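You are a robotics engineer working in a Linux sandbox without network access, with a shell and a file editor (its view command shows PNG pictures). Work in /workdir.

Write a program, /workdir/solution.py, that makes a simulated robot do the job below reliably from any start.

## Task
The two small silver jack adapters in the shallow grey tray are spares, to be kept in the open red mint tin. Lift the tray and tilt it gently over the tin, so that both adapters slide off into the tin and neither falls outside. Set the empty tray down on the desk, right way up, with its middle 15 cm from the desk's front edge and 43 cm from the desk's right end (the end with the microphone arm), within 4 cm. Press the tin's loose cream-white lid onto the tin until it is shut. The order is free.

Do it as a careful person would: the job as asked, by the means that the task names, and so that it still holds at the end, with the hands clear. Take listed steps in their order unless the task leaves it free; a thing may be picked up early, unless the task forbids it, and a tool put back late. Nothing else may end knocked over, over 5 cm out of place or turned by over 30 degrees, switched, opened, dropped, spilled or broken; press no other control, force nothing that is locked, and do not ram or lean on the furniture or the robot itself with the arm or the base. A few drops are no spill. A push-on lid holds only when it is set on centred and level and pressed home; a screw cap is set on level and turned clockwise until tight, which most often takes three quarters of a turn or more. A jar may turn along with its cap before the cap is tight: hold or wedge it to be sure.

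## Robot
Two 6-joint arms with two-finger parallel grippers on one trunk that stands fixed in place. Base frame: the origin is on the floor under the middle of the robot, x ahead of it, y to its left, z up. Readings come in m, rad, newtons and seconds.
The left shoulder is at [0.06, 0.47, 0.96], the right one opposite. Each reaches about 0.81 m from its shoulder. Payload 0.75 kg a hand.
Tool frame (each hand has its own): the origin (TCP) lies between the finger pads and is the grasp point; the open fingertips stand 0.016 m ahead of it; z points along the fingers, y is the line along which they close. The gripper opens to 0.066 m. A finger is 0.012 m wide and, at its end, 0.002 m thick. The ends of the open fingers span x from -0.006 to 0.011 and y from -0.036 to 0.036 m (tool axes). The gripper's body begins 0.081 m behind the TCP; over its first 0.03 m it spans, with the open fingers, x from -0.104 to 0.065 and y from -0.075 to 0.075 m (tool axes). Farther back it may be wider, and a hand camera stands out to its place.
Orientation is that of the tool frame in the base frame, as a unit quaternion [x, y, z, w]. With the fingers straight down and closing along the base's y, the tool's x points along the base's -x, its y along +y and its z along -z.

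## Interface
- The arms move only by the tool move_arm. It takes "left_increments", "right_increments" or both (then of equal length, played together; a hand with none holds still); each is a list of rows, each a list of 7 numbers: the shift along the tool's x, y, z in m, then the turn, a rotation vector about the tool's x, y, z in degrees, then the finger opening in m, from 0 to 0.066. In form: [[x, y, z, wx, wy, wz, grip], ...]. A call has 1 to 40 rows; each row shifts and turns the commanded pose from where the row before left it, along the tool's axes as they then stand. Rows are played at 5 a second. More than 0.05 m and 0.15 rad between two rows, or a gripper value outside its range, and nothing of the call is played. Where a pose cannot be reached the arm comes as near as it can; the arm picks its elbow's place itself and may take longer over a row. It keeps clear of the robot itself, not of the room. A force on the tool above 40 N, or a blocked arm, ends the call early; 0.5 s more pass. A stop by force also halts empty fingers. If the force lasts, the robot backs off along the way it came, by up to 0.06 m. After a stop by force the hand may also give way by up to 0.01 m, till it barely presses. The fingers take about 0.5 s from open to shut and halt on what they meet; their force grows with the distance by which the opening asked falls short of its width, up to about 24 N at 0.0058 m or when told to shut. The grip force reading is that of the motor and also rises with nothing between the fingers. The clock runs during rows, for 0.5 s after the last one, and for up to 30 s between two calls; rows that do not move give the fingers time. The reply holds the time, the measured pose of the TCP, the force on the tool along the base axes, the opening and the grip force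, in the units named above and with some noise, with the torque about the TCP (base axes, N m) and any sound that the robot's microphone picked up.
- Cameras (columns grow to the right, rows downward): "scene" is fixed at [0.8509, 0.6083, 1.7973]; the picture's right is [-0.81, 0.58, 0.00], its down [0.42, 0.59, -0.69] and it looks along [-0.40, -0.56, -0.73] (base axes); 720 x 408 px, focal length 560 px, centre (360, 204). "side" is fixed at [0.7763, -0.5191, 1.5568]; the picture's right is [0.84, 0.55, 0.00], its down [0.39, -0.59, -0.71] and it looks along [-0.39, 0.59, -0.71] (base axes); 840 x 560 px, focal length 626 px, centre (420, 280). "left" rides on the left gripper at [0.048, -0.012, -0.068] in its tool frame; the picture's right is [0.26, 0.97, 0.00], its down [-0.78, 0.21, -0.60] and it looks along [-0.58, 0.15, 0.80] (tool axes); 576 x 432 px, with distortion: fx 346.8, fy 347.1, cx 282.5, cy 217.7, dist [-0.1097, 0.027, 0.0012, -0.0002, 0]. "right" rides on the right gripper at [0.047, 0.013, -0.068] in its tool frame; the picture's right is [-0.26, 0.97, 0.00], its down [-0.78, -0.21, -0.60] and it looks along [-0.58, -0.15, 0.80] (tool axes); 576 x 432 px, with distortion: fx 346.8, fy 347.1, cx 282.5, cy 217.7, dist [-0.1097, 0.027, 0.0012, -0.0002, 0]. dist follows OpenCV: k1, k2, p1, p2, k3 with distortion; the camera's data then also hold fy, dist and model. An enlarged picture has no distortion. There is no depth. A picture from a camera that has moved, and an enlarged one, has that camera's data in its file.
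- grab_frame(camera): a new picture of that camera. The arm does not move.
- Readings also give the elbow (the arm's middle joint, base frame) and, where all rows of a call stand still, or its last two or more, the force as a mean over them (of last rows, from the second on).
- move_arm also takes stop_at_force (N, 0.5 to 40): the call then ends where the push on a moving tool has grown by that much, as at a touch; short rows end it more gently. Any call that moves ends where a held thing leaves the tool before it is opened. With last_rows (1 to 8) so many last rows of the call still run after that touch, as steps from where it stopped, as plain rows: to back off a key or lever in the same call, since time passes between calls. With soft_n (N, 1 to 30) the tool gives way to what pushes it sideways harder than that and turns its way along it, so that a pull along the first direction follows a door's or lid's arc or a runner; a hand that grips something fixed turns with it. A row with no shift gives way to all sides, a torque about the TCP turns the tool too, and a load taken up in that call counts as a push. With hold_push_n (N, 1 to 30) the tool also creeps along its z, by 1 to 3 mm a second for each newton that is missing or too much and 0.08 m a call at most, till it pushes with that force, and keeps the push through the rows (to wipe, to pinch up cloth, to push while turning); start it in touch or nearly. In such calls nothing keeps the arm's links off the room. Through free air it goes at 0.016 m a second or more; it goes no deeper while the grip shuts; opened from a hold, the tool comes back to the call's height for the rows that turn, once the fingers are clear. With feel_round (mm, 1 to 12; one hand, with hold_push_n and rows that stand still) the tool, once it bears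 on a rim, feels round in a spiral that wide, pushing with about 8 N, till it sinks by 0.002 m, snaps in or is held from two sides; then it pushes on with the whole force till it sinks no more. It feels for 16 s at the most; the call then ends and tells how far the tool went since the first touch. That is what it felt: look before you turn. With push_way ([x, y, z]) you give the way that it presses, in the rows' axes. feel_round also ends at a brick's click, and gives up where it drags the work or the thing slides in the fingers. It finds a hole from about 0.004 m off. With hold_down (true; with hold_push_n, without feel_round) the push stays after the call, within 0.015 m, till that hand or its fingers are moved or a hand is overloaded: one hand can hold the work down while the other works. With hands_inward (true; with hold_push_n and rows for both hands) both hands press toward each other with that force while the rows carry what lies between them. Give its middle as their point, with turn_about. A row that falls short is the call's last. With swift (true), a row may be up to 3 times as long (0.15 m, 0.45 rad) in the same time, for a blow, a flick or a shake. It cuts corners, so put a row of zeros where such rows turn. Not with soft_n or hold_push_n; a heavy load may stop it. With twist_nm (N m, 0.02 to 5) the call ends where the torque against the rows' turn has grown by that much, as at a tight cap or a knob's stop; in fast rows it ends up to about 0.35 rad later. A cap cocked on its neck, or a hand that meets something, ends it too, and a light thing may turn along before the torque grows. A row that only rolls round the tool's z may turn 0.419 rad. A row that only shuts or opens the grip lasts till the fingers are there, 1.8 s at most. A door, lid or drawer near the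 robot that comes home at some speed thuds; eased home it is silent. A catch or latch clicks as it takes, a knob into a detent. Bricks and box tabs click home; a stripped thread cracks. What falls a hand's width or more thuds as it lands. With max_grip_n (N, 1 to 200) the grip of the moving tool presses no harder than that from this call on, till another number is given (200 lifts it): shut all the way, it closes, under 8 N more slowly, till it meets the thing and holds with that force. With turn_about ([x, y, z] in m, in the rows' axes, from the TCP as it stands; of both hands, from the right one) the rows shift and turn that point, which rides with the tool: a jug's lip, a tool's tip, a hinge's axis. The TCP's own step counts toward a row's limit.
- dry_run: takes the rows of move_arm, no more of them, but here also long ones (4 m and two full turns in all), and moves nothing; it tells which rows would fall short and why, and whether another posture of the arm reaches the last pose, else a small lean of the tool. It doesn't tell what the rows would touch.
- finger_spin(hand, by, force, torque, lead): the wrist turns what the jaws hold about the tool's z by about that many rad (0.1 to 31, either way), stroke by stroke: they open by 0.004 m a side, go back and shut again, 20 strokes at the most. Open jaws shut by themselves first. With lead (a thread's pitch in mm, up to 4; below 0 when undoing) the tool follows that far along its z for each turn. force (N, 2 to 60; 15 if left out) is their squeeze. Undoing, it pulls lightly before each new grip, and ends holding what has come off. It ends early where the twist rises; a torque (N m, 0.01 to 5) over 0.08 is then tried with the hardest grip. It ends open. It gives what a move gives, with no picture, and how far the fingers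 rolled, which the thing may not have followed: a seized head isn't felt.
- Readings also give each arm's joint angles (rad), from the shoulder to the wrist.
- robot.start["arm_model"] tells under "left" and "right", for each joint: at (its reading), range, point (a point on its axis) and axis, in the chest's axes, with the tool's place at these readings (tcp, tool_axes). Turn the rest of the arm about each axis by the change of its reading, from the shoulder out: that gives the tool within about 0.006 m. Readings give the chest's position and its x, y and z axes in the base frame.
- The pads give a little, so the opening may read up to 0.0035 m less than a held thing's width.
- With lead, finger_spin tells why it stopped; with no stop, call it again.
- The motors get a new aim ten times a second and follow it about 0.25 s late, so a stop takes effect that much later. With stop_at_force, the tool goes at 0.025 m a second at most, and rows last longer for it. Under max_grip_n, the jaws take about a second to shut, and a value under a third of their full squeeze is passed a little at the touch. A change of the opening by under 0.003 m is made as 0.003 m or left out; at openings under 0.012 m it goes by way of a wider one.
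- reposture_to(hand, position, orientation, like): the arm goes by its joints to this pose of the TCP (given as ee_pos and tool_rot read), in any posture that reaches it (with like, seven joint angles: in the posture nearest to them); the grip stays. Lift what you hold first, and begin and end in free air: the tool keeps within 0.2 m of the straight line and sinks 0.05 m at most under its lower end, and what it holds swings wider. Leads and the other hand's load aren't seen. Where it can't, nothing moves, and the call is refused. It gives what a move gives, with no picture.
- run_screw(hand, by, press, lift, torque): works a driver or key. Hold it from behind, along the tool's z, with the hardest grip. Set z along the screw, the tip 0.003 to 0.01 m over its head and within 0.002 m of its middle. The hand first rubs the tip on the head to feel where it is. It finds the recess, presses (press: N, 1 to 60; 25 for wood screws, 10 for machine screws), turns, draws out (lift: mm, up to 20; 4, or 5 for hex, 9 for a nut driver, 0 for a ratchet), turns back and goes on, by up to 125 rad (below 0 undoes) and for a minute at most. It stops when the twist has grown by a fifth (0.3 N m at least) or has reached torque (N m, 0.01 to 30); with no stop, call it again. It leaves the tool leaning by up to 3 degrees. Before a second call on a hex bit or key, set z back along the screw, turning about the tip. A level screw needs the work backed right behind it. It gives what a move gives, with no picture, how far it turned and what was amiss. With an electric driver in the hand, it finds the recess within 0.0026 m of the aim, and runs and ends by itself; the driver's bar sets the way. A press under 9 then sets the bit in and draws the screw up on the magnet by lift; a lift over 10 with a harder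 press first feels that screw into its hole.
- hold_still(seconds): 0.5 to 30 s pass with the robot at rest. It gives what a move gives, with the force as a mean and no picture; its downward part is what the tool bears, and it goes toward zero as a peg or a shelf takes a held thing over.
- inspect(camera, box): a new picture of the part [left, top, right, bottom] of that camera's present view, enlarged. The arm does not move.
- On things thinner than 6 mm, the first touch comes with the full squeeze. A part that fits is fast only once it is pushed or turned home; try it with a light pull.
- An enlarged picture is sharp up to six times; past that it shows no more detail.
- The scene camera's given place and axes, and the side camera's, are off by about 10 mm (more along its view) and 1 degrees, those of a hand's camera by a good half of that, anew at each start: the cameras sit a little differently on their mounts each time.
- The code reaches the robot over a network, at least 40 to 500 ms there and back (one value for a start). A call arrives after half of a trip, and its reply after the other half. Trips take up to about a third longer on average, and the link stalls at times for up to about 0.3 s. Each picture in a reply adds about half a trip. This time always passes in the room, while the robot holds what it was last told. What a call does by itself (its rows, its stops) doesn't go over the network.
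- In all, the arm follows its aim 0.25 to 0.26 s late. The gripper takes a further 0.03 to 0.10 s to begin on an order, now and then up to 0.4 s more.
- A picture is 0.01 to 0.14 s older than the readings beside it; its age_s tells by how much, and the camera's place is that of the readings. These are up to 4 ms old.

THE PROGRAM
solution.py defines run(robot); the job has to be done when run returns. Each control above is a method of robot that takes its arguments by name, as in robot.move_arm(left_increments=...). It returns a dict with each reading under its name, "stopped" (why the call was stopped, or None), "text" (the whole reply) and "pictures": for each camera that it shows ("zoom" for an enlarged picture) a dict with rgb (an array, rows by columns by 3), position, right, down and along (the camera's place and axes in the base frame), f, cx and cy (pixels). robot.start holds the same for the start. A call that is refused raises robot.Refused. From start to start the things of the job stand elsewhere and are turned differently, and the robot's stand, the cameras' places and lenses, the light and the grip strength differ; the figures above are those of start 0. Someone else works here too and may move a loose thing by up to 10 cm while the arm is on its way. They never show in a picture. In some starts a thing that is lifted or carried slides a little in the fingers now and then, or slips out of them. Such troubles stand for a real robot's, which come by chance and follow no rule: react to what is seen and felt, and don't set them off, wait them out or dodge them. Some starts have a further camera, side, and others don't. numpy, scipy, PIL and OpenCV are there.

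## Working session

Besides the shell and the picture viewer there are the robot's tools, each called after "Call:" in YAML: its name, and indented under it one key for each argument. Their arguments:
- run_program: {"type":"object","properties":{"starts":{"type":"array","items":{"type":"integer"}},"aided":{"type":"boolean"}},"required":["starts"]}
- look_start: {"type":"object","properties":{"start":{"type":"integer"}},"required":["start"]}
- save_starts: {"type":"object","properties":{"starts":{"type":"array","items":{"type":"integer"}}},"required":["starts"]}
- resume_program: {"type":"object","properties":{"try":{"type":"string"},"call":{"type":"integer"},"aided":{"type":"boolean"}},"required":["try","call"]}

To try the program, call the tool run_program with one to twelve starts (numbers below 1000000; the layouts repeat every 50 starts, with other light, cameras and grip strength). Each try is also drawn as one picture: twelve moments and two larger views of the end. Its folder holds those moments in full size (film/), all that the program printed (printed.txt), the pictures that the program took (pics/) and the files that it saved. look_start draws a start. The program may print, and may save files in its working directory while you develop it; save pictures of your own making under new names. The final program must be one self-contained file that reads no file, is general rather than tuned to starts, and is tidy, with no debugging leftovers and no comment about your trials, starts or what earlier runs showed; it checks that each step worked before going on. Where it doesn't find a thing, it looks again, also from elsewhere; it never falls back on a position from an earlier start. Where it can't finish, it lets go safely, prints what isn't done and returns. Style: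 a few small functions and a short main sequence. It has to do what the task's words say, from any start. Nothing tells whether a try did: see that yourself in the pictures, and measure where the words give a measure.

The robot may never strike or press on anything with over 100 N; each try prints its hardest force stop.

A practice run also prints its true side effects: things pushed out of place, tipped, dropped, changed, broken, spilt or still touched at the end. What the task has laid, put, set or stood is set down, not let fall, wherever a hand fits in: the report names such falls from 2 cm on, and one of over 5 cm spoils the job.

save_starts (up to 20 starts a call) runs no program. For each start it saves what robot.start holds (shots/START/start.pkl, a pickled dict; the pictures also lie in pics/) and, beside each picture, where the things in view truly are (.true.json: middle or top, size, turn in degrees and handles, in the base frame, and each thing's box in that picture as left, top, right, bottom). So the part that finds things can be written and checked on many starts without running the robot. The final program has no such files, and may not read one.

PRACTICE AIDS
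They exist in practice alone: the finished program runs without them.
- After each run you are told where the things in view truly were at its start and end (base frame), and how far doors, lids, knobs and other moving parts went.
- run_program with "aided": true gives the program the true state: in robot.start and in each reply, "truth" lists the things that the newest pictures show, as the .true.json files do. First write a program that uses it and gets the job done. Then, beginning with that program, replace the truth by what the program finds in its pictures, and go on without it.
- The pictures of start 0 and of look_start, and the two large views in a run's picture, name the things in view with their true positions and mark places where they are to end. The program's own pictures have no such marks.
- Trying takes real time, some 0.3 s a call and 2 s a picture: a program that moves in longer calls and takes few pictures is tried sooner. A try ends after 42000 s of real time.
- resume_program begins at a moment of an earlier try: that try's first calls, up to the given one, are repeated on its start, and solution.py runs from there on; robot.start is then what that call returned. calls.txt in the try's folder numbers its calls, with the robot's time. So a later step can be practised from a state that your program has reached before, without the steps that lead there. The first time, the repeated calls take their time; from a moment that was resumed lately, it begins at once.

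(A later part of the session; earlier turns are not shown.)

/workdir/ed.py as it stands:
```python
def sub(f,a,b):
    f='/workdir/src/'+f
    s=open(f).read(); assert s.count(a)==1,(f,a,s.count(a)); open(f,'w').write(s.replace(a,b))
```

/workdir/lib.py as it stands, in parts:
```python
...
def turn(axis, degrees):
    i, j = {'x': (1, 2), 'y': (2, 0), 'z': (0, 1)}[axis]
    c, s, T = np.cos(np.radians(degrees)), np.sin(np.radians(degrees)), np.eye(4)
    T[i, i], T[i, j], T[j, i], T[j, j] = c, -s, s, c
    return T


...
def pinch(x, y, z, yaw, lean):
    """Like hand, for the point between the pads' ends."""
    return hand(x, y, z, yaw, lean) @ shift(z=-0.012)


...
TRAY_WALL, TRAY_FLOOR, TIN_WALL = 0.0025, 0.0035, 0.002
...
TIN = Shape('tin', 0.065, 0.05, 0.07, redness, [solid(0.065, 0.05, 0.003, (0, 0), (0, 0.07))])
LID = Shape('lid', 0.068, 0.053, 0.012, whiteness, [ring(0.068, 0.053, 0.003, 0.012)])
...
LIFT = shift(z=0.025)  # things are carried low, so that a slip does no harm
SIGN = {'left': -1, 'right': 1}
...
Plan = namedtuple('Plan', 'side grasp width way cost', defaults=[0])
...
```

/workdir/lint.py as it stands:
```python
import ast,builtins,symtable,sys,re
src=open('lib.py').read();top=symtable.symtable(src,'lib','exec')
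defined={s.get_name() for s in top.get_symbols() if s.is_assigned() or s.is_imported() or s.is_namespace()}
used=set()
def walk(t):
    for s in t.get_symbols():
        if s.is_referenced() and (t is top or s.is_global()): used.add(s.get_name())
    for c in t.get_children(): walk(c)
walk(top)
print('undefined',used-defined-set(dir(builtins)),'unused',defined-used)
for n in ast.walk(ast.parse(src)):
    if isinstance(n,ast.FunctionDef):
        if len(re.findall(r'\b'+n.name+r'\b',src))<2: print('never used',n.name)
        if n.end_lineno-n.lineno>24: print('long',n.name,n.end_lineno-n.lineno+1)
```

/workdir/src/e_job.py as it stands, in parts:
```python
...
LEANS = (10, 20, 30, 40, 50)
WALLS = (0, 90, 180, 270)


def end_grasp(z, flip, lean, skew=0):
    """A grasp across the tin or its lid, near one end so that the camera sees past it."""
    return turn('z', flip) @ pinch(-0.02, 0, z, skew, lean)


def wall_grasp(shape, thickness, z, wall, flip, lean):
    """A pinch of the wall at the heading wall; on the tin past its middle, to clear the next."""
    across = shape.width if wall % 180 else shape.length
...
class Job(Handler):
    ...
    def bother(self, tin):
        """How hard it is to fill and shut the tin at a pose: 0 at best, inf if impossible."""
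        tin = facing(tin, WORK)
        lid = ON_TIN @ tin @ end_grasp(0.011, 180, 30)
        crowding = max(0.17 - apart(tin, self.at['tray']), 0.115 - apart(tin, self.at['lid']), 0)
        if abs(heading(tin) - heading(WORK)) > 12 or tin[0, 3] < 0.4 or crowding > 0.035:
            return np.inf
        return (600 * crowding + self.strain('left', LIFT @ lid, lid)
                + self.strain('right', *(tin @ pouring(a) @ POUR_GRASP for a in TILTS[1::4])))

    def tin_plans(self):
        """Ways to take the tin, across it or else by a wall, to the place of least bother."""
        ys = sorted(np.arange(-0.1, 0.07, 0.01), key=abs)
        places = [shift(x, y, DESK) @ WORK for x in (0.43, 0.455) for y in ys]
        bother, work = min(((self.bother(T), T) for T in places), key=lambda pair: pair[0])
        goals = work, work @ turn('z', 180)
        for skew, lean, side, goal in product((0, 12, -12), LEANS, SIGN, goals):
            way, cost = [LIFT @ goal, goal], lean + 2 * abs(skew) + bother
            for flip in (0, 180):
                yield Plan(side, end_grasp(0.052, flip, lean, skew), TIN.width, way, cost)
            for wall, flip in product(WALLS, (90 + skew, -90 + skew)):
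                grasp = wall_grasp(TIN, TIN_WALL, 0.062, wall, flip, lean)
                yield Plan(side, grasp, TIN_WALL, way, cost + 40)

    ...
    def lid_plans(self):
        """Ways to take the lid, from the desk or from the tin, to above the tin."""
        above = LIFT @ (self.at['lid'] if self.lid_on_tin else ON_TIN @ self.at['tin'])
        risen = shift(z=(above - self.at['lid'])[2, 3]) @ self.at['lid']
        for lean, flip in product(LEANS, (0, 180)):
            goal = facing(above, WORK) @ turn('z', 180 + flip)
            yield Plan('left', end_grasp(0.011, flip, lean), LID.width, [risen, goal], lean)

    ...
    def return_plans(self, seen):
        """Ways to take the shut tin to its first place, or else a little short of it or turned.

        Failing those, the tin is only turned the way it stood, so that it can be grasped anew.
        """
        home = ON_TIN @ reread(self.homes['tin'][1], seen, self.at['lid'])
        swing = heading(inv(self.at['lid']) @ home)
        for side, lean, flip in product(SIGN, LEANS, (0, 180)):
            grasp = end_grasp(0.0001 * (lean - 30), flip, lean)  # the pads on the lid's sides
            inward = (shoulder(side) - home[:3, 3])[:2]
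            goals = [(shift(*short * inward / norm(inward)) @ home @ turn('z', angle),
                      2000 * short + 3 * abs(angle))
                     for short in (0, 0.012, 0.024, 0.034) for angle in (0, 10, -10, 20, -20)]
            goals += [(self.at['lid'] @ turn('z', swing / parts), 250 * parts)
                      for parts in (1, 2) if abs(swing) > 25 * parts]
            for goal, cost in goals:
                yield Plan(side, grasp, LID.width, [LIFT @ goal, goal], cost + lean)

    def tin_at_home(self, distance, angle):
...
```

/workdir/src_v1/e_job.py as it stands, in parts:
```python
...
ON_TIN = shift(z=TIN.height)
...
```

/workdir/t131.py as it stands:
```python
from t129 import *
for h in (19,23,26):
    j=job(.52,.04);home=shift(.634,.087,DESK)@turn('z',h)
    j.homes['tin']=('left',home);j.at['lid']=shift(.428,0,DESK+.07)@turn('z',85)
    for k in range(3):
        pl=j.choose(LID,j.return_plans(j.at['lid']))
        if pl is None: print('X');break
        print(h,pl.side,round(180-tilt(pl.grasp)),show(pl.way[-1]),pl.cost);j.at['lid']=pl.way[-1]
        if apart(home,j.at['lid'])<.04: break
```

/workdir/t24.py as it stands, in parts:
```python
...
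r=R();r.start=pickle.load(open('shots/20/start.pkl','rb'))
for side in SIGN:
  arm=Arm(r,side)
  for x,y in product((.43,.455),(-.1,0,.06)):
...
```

View /workdir/v/a.png

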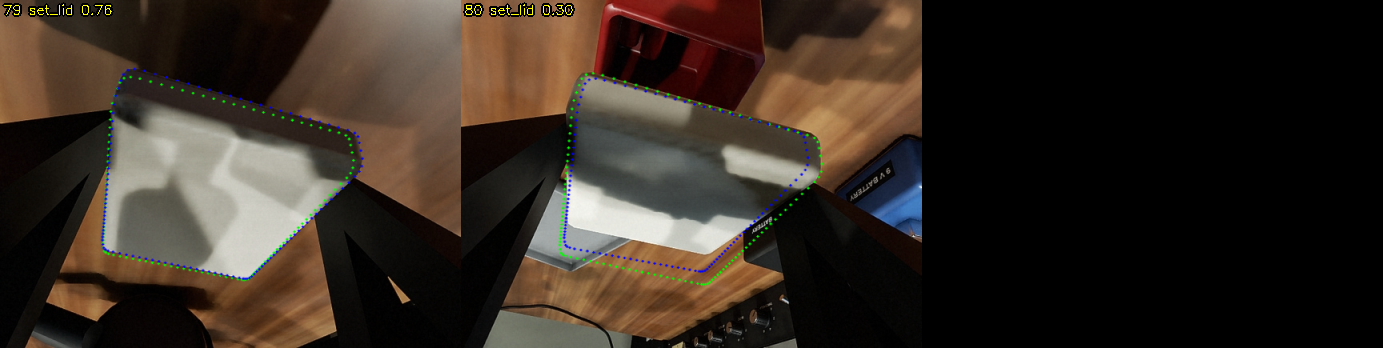

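```bash
cd /workdir && awk '$1>=345 && $1<=402' runs/063_start153/moves.txt | cut -c1-200; sed -n '350,363p' runs/063_start153/calls.txt | cut -c1-260
```

```text
345 l nudge<settle<close_in pose 427.2,26.0,863.4 cmd-pose 0,-2,3 F [4, -4, 7] q [46, 41, 0, 67, 16, 58, -53] lag [-0.0, -0.1, -0.4, -0.3, 0.2, -0.3] w 0.0657
346 l nudge<settle<close_in pose 428.1,26.8,864.0 cmd-pose 5,-4,28 F [-7, 7, -7] q [46, 41, 0, 67, 16, 59, -53] lag [0.1, -2.3, -0.7, -0.1, 0.1, -0.3] w 0.0657
347 l nudge<settle<close_in pose 429.7,26.6,865.9 cmd-pose 6,-6,35 F [8, -8, -6] q [46, 41, 0, 67, 16, 59, -53] lag [-0.0, -2.9, -1.0, 0.1, 0.1, -0.2] w 0.0657
348 l nudge<settle<close_in pose 430.7,25.7,872.0 cmd-pose 5,-6,36 F [4, -2, -7] q [46, 41, 0, 67, 16, 59, -53] lag [-0.0, -2.9, -1.1, -0.1, 0.1, -0.1] w 0.0657
349 l set_fingers<grip<g pose 430.4,24.9,873.0 cmd-pose 5,-6,35 F [-1, 2, -2] q [46, 41, 0, 67, 16, 59, -53] lag [-0.0, -2.8, -1.1, 0.0, 0.2, 0.0] w 0.0509
350 l nudge<settle<lift pose 430.1,25.6,894.0 cmd-pose 5,-5,39 F [-1, 1, -10] q [46, 39, 0, 65, 15, 62, -52] lag [-0.0, -3.0, -1.4, -0.0, 0.4, -0.2] w 0.0513
351 l lift<carry<return_tin pose 430.2,25.2,894.9 cmd-pose 4,-5,38 F [1, 0, -4] q [46, 39, 0, 65, 15, 62, -52] lag [0.0, -3.0, -1.3, -0.1, 0.5, -0.2] w 0.0513
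352 l nudge<follow<carry pose 335.8,56.9,897.0 cmd-pose 0,-2,24 F [9, -15, -5] q [61, 21, 0, 95, -16, 46, 41] lag [-0.2, -2.6, -0.4, 0.2, 0.8, -0.3] w 0.0513
353 l nudge<settle<touch_down pose 335.7,56.1,889.5 cmd-pose -0,-3,-2 F [-6, 9, 11] q [61, 22, 0, 95, -17, 45, 42] lag [-0.1, 0.6, -0.6, -0.3, 0.1, -0.1] w 0.0513
354 l nudge<sink<touch_down pose 336.7,55.0,889.2 cmd-pose -1,-3,-6 F [-4, 10, 13] q [61, 23, 0, 95, -17, 45, 42] lag [-0.1, 0.9, -0.5, -0.7, -0.2, -0.1] w 0.0513
355 l nudge<sink<touch_down pose 337.9,54.1,888.9 cmd-pose -6,3,-14 F [4, -2, 18] q [61, 23, 0, 95, -17, 44, 41] lag [-0.2, 1.2, 0.4, -1.0, 0.3, -0.6] w 0.0513
356 l nudge<sink<touch_down pose 337.7,54.2,888.8 cmd-pose -8,5,-18 F [0, 6, 16] q [61, 23, 0, 95, -17, 45, 42] lag [-0.2, 1.5, 0.6, -1.2, 0.7, -1.0] w 0.0513
357 l nudge<sink<touch_down pose 337.4,54.5,888.8 cmd-pose -9,6,-21 F [2, 2, 20] q [61, 23, 0, 95, -17, 45, 42] lag [-0.3, 1.8, 0.7, -1.3, 0.9, -1.2] w 0.0513
358 l touch_down<g<put pose 337.3,54.5,888.7 cmd-pose -4,3,-9 F [5, -7, 17] q [61, 23, 0, 95, -17, 45, 42] lag [-0.1, 0.8, 0.2, -0.8, 0.5, -0.2] w 0.0513
360 l set_fingers<put<carry pose 337.7,54.9,887.8 cmd-pose 0,-0,1 F [0, -1, 5] q [61, 23, 0, 95, -17, 45, 42] lag [-0.0, -0.1, -0.0, 0.0, 0.0, -0.0] w 0.0661
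361 l nudge<settle<put pose 334.8,58.6,907.5 cmd-pose 3,-6,28 F [0, 1, -10] q [61, 21, 0, 94, -15, 49, 40] lag [-0.0, -2.3, -1.4, 0.0, 0.5, 0.3] w 0.0661
362 l nudge<settle<put pose 336.9,55.4,919.4 cmd-pose 4,-6,27 F [0, 2, -10] q [61, 20, 0, 93, -15, 50, 40] lag [-0.0, -2.3, -1.2, 0.1, -0.0, 0.4] w 0.0661
363 l put<carry<return_tin pose 329.7,59.4,920.1 cmd-pose 1,-1,22 F [9, -15, -4] q [61, 20, 0, 93, -15, 52, 40] lag [0.1, -2.4, -0.4, -0.2, 0.4, 0.4] w 0.0661
364 l examine<tin_at_home<return_tin pose 282.1,120.8,981.2 cmd-pose -2,2,15 F [8, -16, 0] q [58, 1, 0, 106, -1, 55, 3] lag [-0.0, -2.2, 0.2, -0.1, 0.3, 0.0] w 0.0661
368 l examine<tin_at_home<return_tin pose 226.9,160.8,985.3 cmd-pose -0,0,11 F [9, -15, 4] q [62, -11, 0, 118, -2, 54, 5] lag [0.0, -1.7, -0.1, -0.1, 0.0, 0.4] w 0.0661
371 l park<clear<attempt pose 240.5,298.7,1014.8 cmd-pose -1,1,5 F [10, -12, 4] q [44, -26, 0, 125, -1, 73, 4] lag [0.2, -1.0, -0.2, -0.1, 0.3, 0.3] w 0.0661
372 l examine<tin_at_home<return_tin pose 227.2,163.0,989.8 cmd-pose 1,-3,6 F [-5, 12, -3] q [62, -12, 0, 119, -2, 54, 5] lag [-0.0, -0.2, -0.8, -0.1, 0.1, 0.3] w 0.0661
375 l examine<confirm<take pose 227.3,162.2,990.5 cmd-pose 1,-3,6 F [-4, 10, -2] q [62, -12, 0, 118, -2, 54, 5] lag [0.0, -0.2, -0.7, -0.1, 0.1, 0.3] w 0.0661
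378 l take<g<carry pose 273.1,87.4,924.3 cmd-pose 2,-4,6 F [-7, 16, -3] q [65, 16, 0, 96, -10, 62, 51] lag [-0.0, -0.1, -1.1, 0.1, 0.5, -0.2] w 0.0661
380 l nudge<settle<close_in pose 276.0,83.7,898.5 cmd-pose 1,0,-0 F [0, -4, 6] q [65, 18, 0, 98, -11, 57, 52] lag [0.0, -0.0, 0.1, 0.4, -0.3, -0.4] w 0.0661
381 l nudge<settle<close_in pose 278.7,83.5,898.6 cmd-pose 2,-5,20 F [1, 2, -9] q [65, 18, 0, 98, -12, 57, 53] lag [0.1, -2.3, -0.5, -0.2, -0.2, 0.3] w 0.0661
382 l close_in<take<g pose 278.9,83.3,899.0 cmd-pose 2,-5,20 F [0, 0, -7] q [65, 18, 0, 98, -12, 57, 53] lag [0.1, -2.2, -0.5, -0.2, -0.1, 0.3] w 0.0661
384 l nudge<settle<close_in pose 277.7,81.9,902.6 cmd-pose 2,-4,21 F [2, -2, -9] q [65, 17, 0, 98, -11, 57, 52] lag [0.0, -2.5, -0.4, -0.1, -0.1, 0.2] w 0.0661
385 l nudge<settle<close_in pose 277.2,84.4,867.5 cmd-pose 1,-0,1 F [0, -3, 7] q [65, 21, 0, 101, -12, 52, 53] lag [-0.0, -0.1, -0.1, 0.2, 0.0, -0.5] w 0.0661
386 l nudge<settle<close_in pose 277.7,85.7,867.8 cmd-pose 3,-7,21 F [-2, 3, -9] q [65, 21, 0, 101, -12, 52, 54] lag [-0.1, -2.3, -0.7, 0.0, -0.1, -0.4] w 0.0661
387 l nudge<settle<close_in pose 278.6,83.7,872.2 cmd-pose 3,-8,23 F [1, 0, -9] q [65, 20, 0, 101, -12, 52, 54] lag [-0.1, -2.5, -0.6, -0.2, -0.5, 0.2] w 0.0661
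388 l nudge<settle<close_in pose 279.0,81.3,875.6 cmd-pose 2,-8,21 F [2, -3, -8] q [65, 20, 0, 100, -12, 52, 54] lag [-0.1, -2.4, -0.5, -0.2, -0.6, 0.2] w 0.0661
389 l set_fingers<grip<g pose 278.2,79.4,876.3 cmd-pose 3,-6,21 F [0, -1, -3] q [65, 20, 0, 100, -11, 52, 53] lag [-0.0, -2.3, -0.5, 0.2, -0.1, -0.2] w 0.0509
390 l nudge<settle<lift pose 277.8,81.1,897.4 cmd-pose 2,-6,25 F [0, 1, -11] q [65, 18, 0, 99, -11, 56, 52] lag [-0.0, -2.6, -0.8, -0.1, 0.2, 0.3] w 0.0509
391 l lift<carry<return_tin pose 277.8,80.8,898.1 cmd-pose 2,-5,24 F [0, 1, -10] q [65, 18, 0, 99, -11, 56, 52] lag [-0.0, -2.6, -0.7, -0.1, 0.0, 0.3] w 0.0509
392 l nudge<follow<carry pose 334.5,56.1,890.9 cmd-pose 5,-3,7 F [-11, 17, -2] q [59, 27, 0, 86, -8, 58, 33] lag [0.3, -0.1, -1.2, -0.0, 0.4, 0.2] w 0.0509
393 l nudge<sink<touch_down pose 336.1,57.3,877.9 cmd-pose 3,1,3 F [-2, 3, 3] q [59, 28, 0, 87, -8, 57, 33] lag [0.4, -0.3, -0.2, 0.0, 0.2, -0.0] w 0.0509
394 l nudge<sink<touch_down pose 338.3,55.5,875.2 cmd-pose 1,3,-7 F [1, -6, 16] q [59, 28, 0, 87, -8, 55, 33] lag [0.3, 0.6, 0.5, 0.0, -0.4, -0.0] w 0.0509
395 l nudge<sink<touch_down pose 338.7,54.8,874.7 cmd-pose -0,4,-11 F [-2, 0, 16] q [59, 28, 0, 87, -8, 55, 34] lag [0.2, 0.8, 0.8, 0.1, -0.7, -0.0] w 0.0509
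396 l nudge<sink<touch_down pose 339.1,54.1,874.4 cmd-pose -2,5,-14 F [4, -8, 23] q [59, 28, 0, 87, -8, 54, 34] lag [0.1, 1.1, 0.9, 0.1, -0.5, 0.1] w 0.0509
397 l touch_down<g<put pose 339.3,53.8,874.4 cmd-pose -1,4,-10 F [5, -9, 21] q [59, 28, 0, 88, -8, 54, 34] lag [0.1, 0.9, 0.5, -0.1, -0.1, 0.2] w 0.0509
398 l set_fingers<put<carry pose 339.5,53.6,874.5 cmd-pose -1,4,-10 F [4, -8, 2] q [59, 28, 0, 88, -9, 54, 34] lag [0.2, 0.9, 0.5, -0.2, 0.0, 0.1] w 0.0661
399 l nudge<settle<put pose 337.4,56.2,893.4 cmd-pose 4,-4,27 F [-2, 1, -10] q [59, 27, 0, 85, -8, 59, 33] lag [0.1, -2.8, -0.5, 0.1, -0.1, -0.3] w 0.0661
400 l nudge<settle<put pose 339.1,55.0,905.1 cmd-pose 4,-5,27 F [4, -5, -6] q [59, 25, 0, 85, -8, 59, 34] lag [0.2, -2.6, -0.7, -0.2, -0.3, 0.4] w 0.0661
401 l put<carry<return_tin pose 332.0,61.2,905.1 cmd-pose 3,-5,24 F [-3, 5, -8] q [59, 25, 0, 85, -8, 62, 33] lag [0.1, -2.1, -1.1, -0.3, 0.2, 0.4] w 0.0661
402 l examine<tin_at_home<return_tin pose 281.2,123.0,980.8 cmd-pose -1,0,15 F [9, -15, 1] q [58, 1, 0, 106, -2, 55, 4] lag [0.1, -2.0, -0.2, -0.4, 0.1, 0.4] w 0.0661
350 440.6 s move_arm
351 441.5 s move_arm
352 445.3 s move_arm
353 446.6 s move_arm
354 447.5 s move_arm
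355 448.6 s move_arm
356 449.4 s move_arm
357 450.3 s move_arm
358 451.1 s move_arm
359 453.0 s move_arm
360 453.9 s reposture_to
361 455.3 s move_arm
362 456.4 s move_arm
363 457.5 s move_arm
```

```bash
cd /workdir && for d in runs/05[5-9]_* runs/06[0-3]_*; do awk -v n=${d#runs/} '/ grip /{w=$4} /took/{l=$3" "$4" "$6;t=1;ret=($3=="lid" && $8 ~ /,870\//)} /TROUBLE/{if(t&&(ret||l~/^tin/))print n,l,w,"TROUBLE";t=0} / touch /{if(t&&(ret||l~/^tin/)){split($4,a,",");print n,l,w,a[3],$5};t=0}' $d/trace.txt; done > /tmp/touch.txt; awk '{k=$2 ($5<0.01?"wall":""); n[k]++; if($6=="TROUBLE")tr[k]++; else if($6>7)e[k]++} END{for(k in n)print k,n[k],"early",e[k],"trouble",tr[k]}' /tmp/touch.txt; awk '$6!="TROUBLE" && $6>7' /tmp/touch.txt; awk '$2=="lid"{print $5}' /tmp/touch.txt | sort | uniq -c | awk '{printf "%s:%s ",$2,$1}'
```

```text
tin 51 early 7 trouble 
tinwall 9 early  trouble 
lid 57 early 5 trouble 2
057_start104 lid left 30 0.0519 10 4
060_start101 tin right 40 0.049 12 6
060_start109 tin left 40 0.0492 13 6
060_start110 tin left 20 0.0488 12 7
060_start111 lid right 20 0.0505 10 2
060_start86 lid right 50 0.0521 13 4
061_start112 tin left 20 0.0488 28 4
061_start118 tin left 20 0.049 8 7
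062_start128 tin left 30 0.049 11 5
063_start136 lid right 50 0.0517 8 8
063_start137 tin left 30 0.0487 16 6
063_start153 lid left 20 0.0509 17 17
0.0503:1 0.0505:1 0.0506:1 0.0508:1 0.0509:2 0.051:3 0.0511:2 0.0512:4 0.0513:2 0.0515:1 0.0516:5 0.0517:10 0.0518:12 0.0519:4 0.052:3 0.0521:3 0.0522:1 0.0539:1 awk: fatal: cannot open file `runs/055_start75/trace.txt' for reading: No such file or directory
awk: fatal: cannot open file `runs/058_start86/trace.txt' for reading: No such file or directory
awk: fatal: cannot open file `runs/059_start86/trace.txt' for reading: No such file or directory
```

```bash
cd /workdir && for r in 061_start112 063_start137 060_start109; do grep -A3 "took tin" runs/$r/trace.txt | cut -c1-120; done; grep -B12 -A1 "touch_down<g<put" runs/061_start112/moves.txt | grep " l " | head -16 | cut -c1-190
```

```text
82 took tin left lean 20 to 430,-0,800/0,0,-95
92 touch left 1,-2,28 4
98 #21 examine tin 0.97 434,8,783/3,-1,87 G 4,-4,-17 E 3,11,-17/1
102 #22 pour tin 0.98 444,7,798/5,-2,-91 G -7,-12,-2 E 9,12,-3/3
81 took tin left lean 30 to 430,-0,800/0,0,-95
93 touch left 1,-1,16 6
99 #22 examine tin 0.93 435,5,800/1,-1,-96 G -13,14,0 E 3,-11,-0/-4
103 #23 pour tin 0.99 434,9,786/1,2,88 G 3,1,-14 E 3,-7,-14/0
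88 took tin left lean 40 to 430,-0,800/0,0,-95
100 touch left 0,-2,13 6
106 #21 examine tin 0.96 437,9,789/2,-0,86 G -2,-0,-11 E 6,8,-11/4
110 #22 pour tin 0.98 441,9,795/-4,2,84 G -4,-8,-5 E 7,9,-5/2
80 l nudge<settle<close_in pose 454.7,72.1,884.2 cmd-pose 2,0,-3 F [-11, 10, 1] q [47, 36, 0, 72, -6, 57, 23] lag [0.1, 0.5, -0.3, 0.2, -0.2, -0.0] w 0.0661
81 l nudge<settle<close_in pose 453.7,72.6,855.7 cmd-pose -2,2,-7 F [3, -2, 5] q [47, 37, 0, 75, -6, 53, 24] lag [-0.2, 0.5, 0.5, 0.5, -0.2, -0.4] w 0.0661
82 l set_fingers<grip<g pose 453.2,72.3,855.3 cmd-pose -2,2,-7 F [-5, 7, 5] q [47, 37, 0, 75, -6, 52, 24] lag [-0.1, 0.4, 0.6, 0.3, -0.3, -0.2] w 0.0488
83 l nudge<settle<lift pose 452.6,71.7,878.7 cmd-pose 2,-2,20 F [-2, 2, -8] q [47, 36, 0, 73, -6, 57, 23] lag [-0.1, -2.1, 0.2, 0.4, -0.4, -0.4] w 0.0488
84 l lift<carry<ready_tin pose 452.5,71.5,879.5 cmd-pose 2,-2,19 F [-1, 0, -9] q [47, 36, 0, 73, -6, 57, 23] lag [-0.1, -2.0, 0.2, 0.4, -0.4, -0.3] w 0.0488
85 l nudge<follow<carry pose 439.0,22.7,883.7 cmd-pose -2,0,-9 F [-17, 16, 1] q [44, 45, 0, 56, 18, 70, -54] lag [-0.1, 0.8, 0.2, -0.0, -0.1, 0.4] w 0.0488
86 l nudge<settle<touch_down pose 439.3,20.9,883.5 cmd-pose -5,3,-23 F [-3, 5, 14] q [44, 45, 0, 56, 19, 69, -55] lag [-0.3, 1.6, 1.1, 0.4, -0.6, 0.3] w 0.0488
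87 l nudge<settle<touch_down pose 439.4,20.6,881.6 cmd-pose -9,5,-34 F [6, -1, 22] q [44, 45, 0, 56, 19, 69, -56] lag [-0.5, 2.4, 1.6, 0.9, -0.5, -0.3] w 0.0488
88 l nudge<sink<touch_down pose 439.2,20.4,881.4 cmd-pose -7,3,-27 F [-13, 16, 12] q [44, 46, 0, 56, 18, 69, -55] lag [-0.5, 2.4, 0.4, 0.7, 0.3, -0.1] w 0.0488
89 l nudge<sink<touch_down pose 439.1,20.5,881.4 cmd-pose -12,4,-30 F [1, 3, 16] q [44, 46, 0, 55, 18, 70, -55] lag [-0.4, 2.3, 1.2, -0.3, 0.4, 0.2] w 0.0488
90 l nudge<sink<touch_down pose 438.9,20.6,881.4 cmd-pose -14,6,-34 F [8, -5, 17] q [44, 46, 0, 55, 19, 70, -55] lag [-0.6, 2.3, 1.8, 0.2, 0.5, -0.3] w 0.0488
91 l nudge<sink<touch_down pose 438.0,21.5,881.4 cmd-pose -16,8,-38 F [22, -16, 22] q [44, 45, 0, 56, 19, 70, -55] lag [-0.8, 2.5, 2.2, 0.7, 0.6, -0.7] w 0.0488
92 l touch_down<g<put pose 437.6,21.1,881.4 cmd-pose -5,3,-12 F [-10, 10, 4] q [44, 46, 0, 56, 19, 70, -55] lag [-0.2, 0.8, 0.7, 0.2, 0.2, -0.2] w 0.0488
93 l set_fingers<put<carry pose 435.4,21.6,875.6 cmd-pose -2,2,-7 F [2, -1, 2] q [44, 46, 0, 56, 19, 70, -55] lag [-0.1, 0.1, 1.0, 0.1, -0.4, 0.1] w 0.0659
337 l lift<shut_tin<attempt pose 449.8,218.7,849.7 cmd-pose 6,-1,11 F [2, -1, -8] q [24, 26, 0, 98, 26, 52, -80] lag [0.0, -1.0, -0.8, 0.5, 0.1, -0.2] w 0.052
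339 l nudge<follow<set_lid pose 448.9,230.9,920.1 cmd-pose 5,0,11 F [-2, 0, -8] q [23, 18, 0, 96, 22, 59, -77] lag [0.1, -1.0, -0.7, 0.5, 0.0, 0.1] w 0.052
```

```bash
cd /workdir && cat > e1.py <<'E'
from ed import sub
sub('e_job.py','''WALLS = (0, 90, 180, 270)


def end_grasp(z, flip, lean, skew=0):
    """A grasp across the tin or its lid, near one end so that the camera sees past it."""
    return turn('z', flip) @ pinch(-0.02, 0, z, skew, lean)
''','''WALLS = (0, 90, 180, 270)
# A grasp near the middle keeps a thing from swinging. One near its end reaches farther, and lets
# the camera see past it.
MIDDLE, END = 0.007, 0.02


def cross_grasp(back, z, flip, lean, skew=0):
    """A grasp across the tin or its lid, some way back from its middle."""
    return turn('z', flip) @ pinch(-back, 0, z, skew, lean)
''')
sub('e_job.py',"lid = ON_TIN @ tin @ end_grasp(0.011, 180, 30)","lid = ON_TIN @ tin @ cross_grasp(END, 0.011, 180, 30)")
sub('e_job.py','''            for flip in (0, 180):
                yield Plan(side, end_grasp(0.052, flip, lean, skew), TIN.width, way, cost)
''','''            for back, flip in product((MIDDLE, END), (0, 180)):
                grasp = cross_grasp(back, 0.052, flip, lean, skew)
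                yield Plan(side, grasp, TIN.width, way, cost + 20 * (back == END))
''')
sub('e_job.py',"yield Plan(side, grasp, TIN_WALL, way, cost + 40)","yield Plan(side, grasp, TIN_WALL, way, cost + 60)")
sub('e_job.py','''            yield Plan('left', end_grasp(0.011, flip, lean), LID.width, [risen, goal], lean)''',
'''            yield Plan('left', cross_grasp(END, 0.011, flip, lean), LID.width, [risen, goal], lean)''')
sub('e_job.py','''        for side, lean, flip in product(SIGN, LEANS, (0, 180)):
            grasp = end_grasp(0.0001 * (lean - 30), flip, lean)  # the pads on the lid's sides
            inward''','''        for side in SIGN:
            inward''')
sub('e_job.py','''            for goal, cost in goals:
                yield Plan(side, grasp, LID.width, [LIFT @ goal, goal], cost + lean)
''','''            for (goal, cost), back, flip, lean in product(goals, (MIDDLE, END), (0, 180), LEANS):
                grasp = cross_grasp(back, 0.0001 * (lean - 30), flip, lean)  # on the lid's sides
                cost += lean + 20 * (back == END)
                yield Plan(side, grasp, LID.width, [LIFT @ goal, goal], cost)
''')
E
python3 e1.py; ./mk.sh log; python3 lint.py; python3 t131.py; grep -n "def return_plans" -A22 src/e_job.py
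```

```text
undefined set() unused {'run'}
long fit 27
19 right 20 mm [428.   0. 870.] deg [ 0.  0. 19.] 270
19 left 50 mm [624.   93.7 870. ] deg [0. 0. 9.] 104.0
23 right 20 mm [428.   0. 870.] deg [ 0.  0. 23.] 270
23 left 50 mm [624.   93.7 870. ] deg [ 0.  0. 13.] 104.0
26 right 20 mm [428.   0. 870.] deg [ 0.  0. 26.] 270
26 right 50 mm [609.6  63.3 870. ] deg [ 0.  0. 36.] 168.0
341:    def return_plans(self, seen):
342-        """Ways to take the shut tin to its first place, or else a little short of it or turned.
343-
344-        Failing those, the tin is only turned the way it stood, so that it can be grasped anew.
345-        """
346-        home = ON_TIN @ reread(self.homes['tin'][1], seen, self.at['lid'])
347-        swing = heading(inv(self.at['lid']) @ home)
348-        for side in SIGN:
349-            inward = (shoulder(side) - home[:3, 3])[:2]
350-            goals = [(shift(*short * inward / norm(inward)) @ home @ turn('z', angle),
351-                      2000 * short + 3 * abs(angle))
352-                     for short in (0, 0.012, 0.024, 0.034) for angle in (0, 10, -10, 20, -20)]
353-            goals += [(self.at['lid'] @ turn('z', swing / parts), 250 * parts)
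354-                      for parts in (1, 2) if abs(swing) > 25 * parts]
355-            for (goal, cost), back, flip, lean in product(goals, (MIDDLE, END), (0, 180), LEANS):
356-                grasp = cross_grasp(back, 0.0001 * (lean - 30), flip, lean)  # on the lid's sides
357-                cost += lean + 20 * (back == END)
358-                yield Plan(side, grasp, LID.width, [LIFT @ goal, goal], cost)
359-
360-    def tin_at_home(self, distance, angle):
361-        """Whether the shut tin stands near its first place, for the arm that saw it there."""
362-        side, home = self.homes['tin']
363-        self.examine(self.use(side), LID)
```

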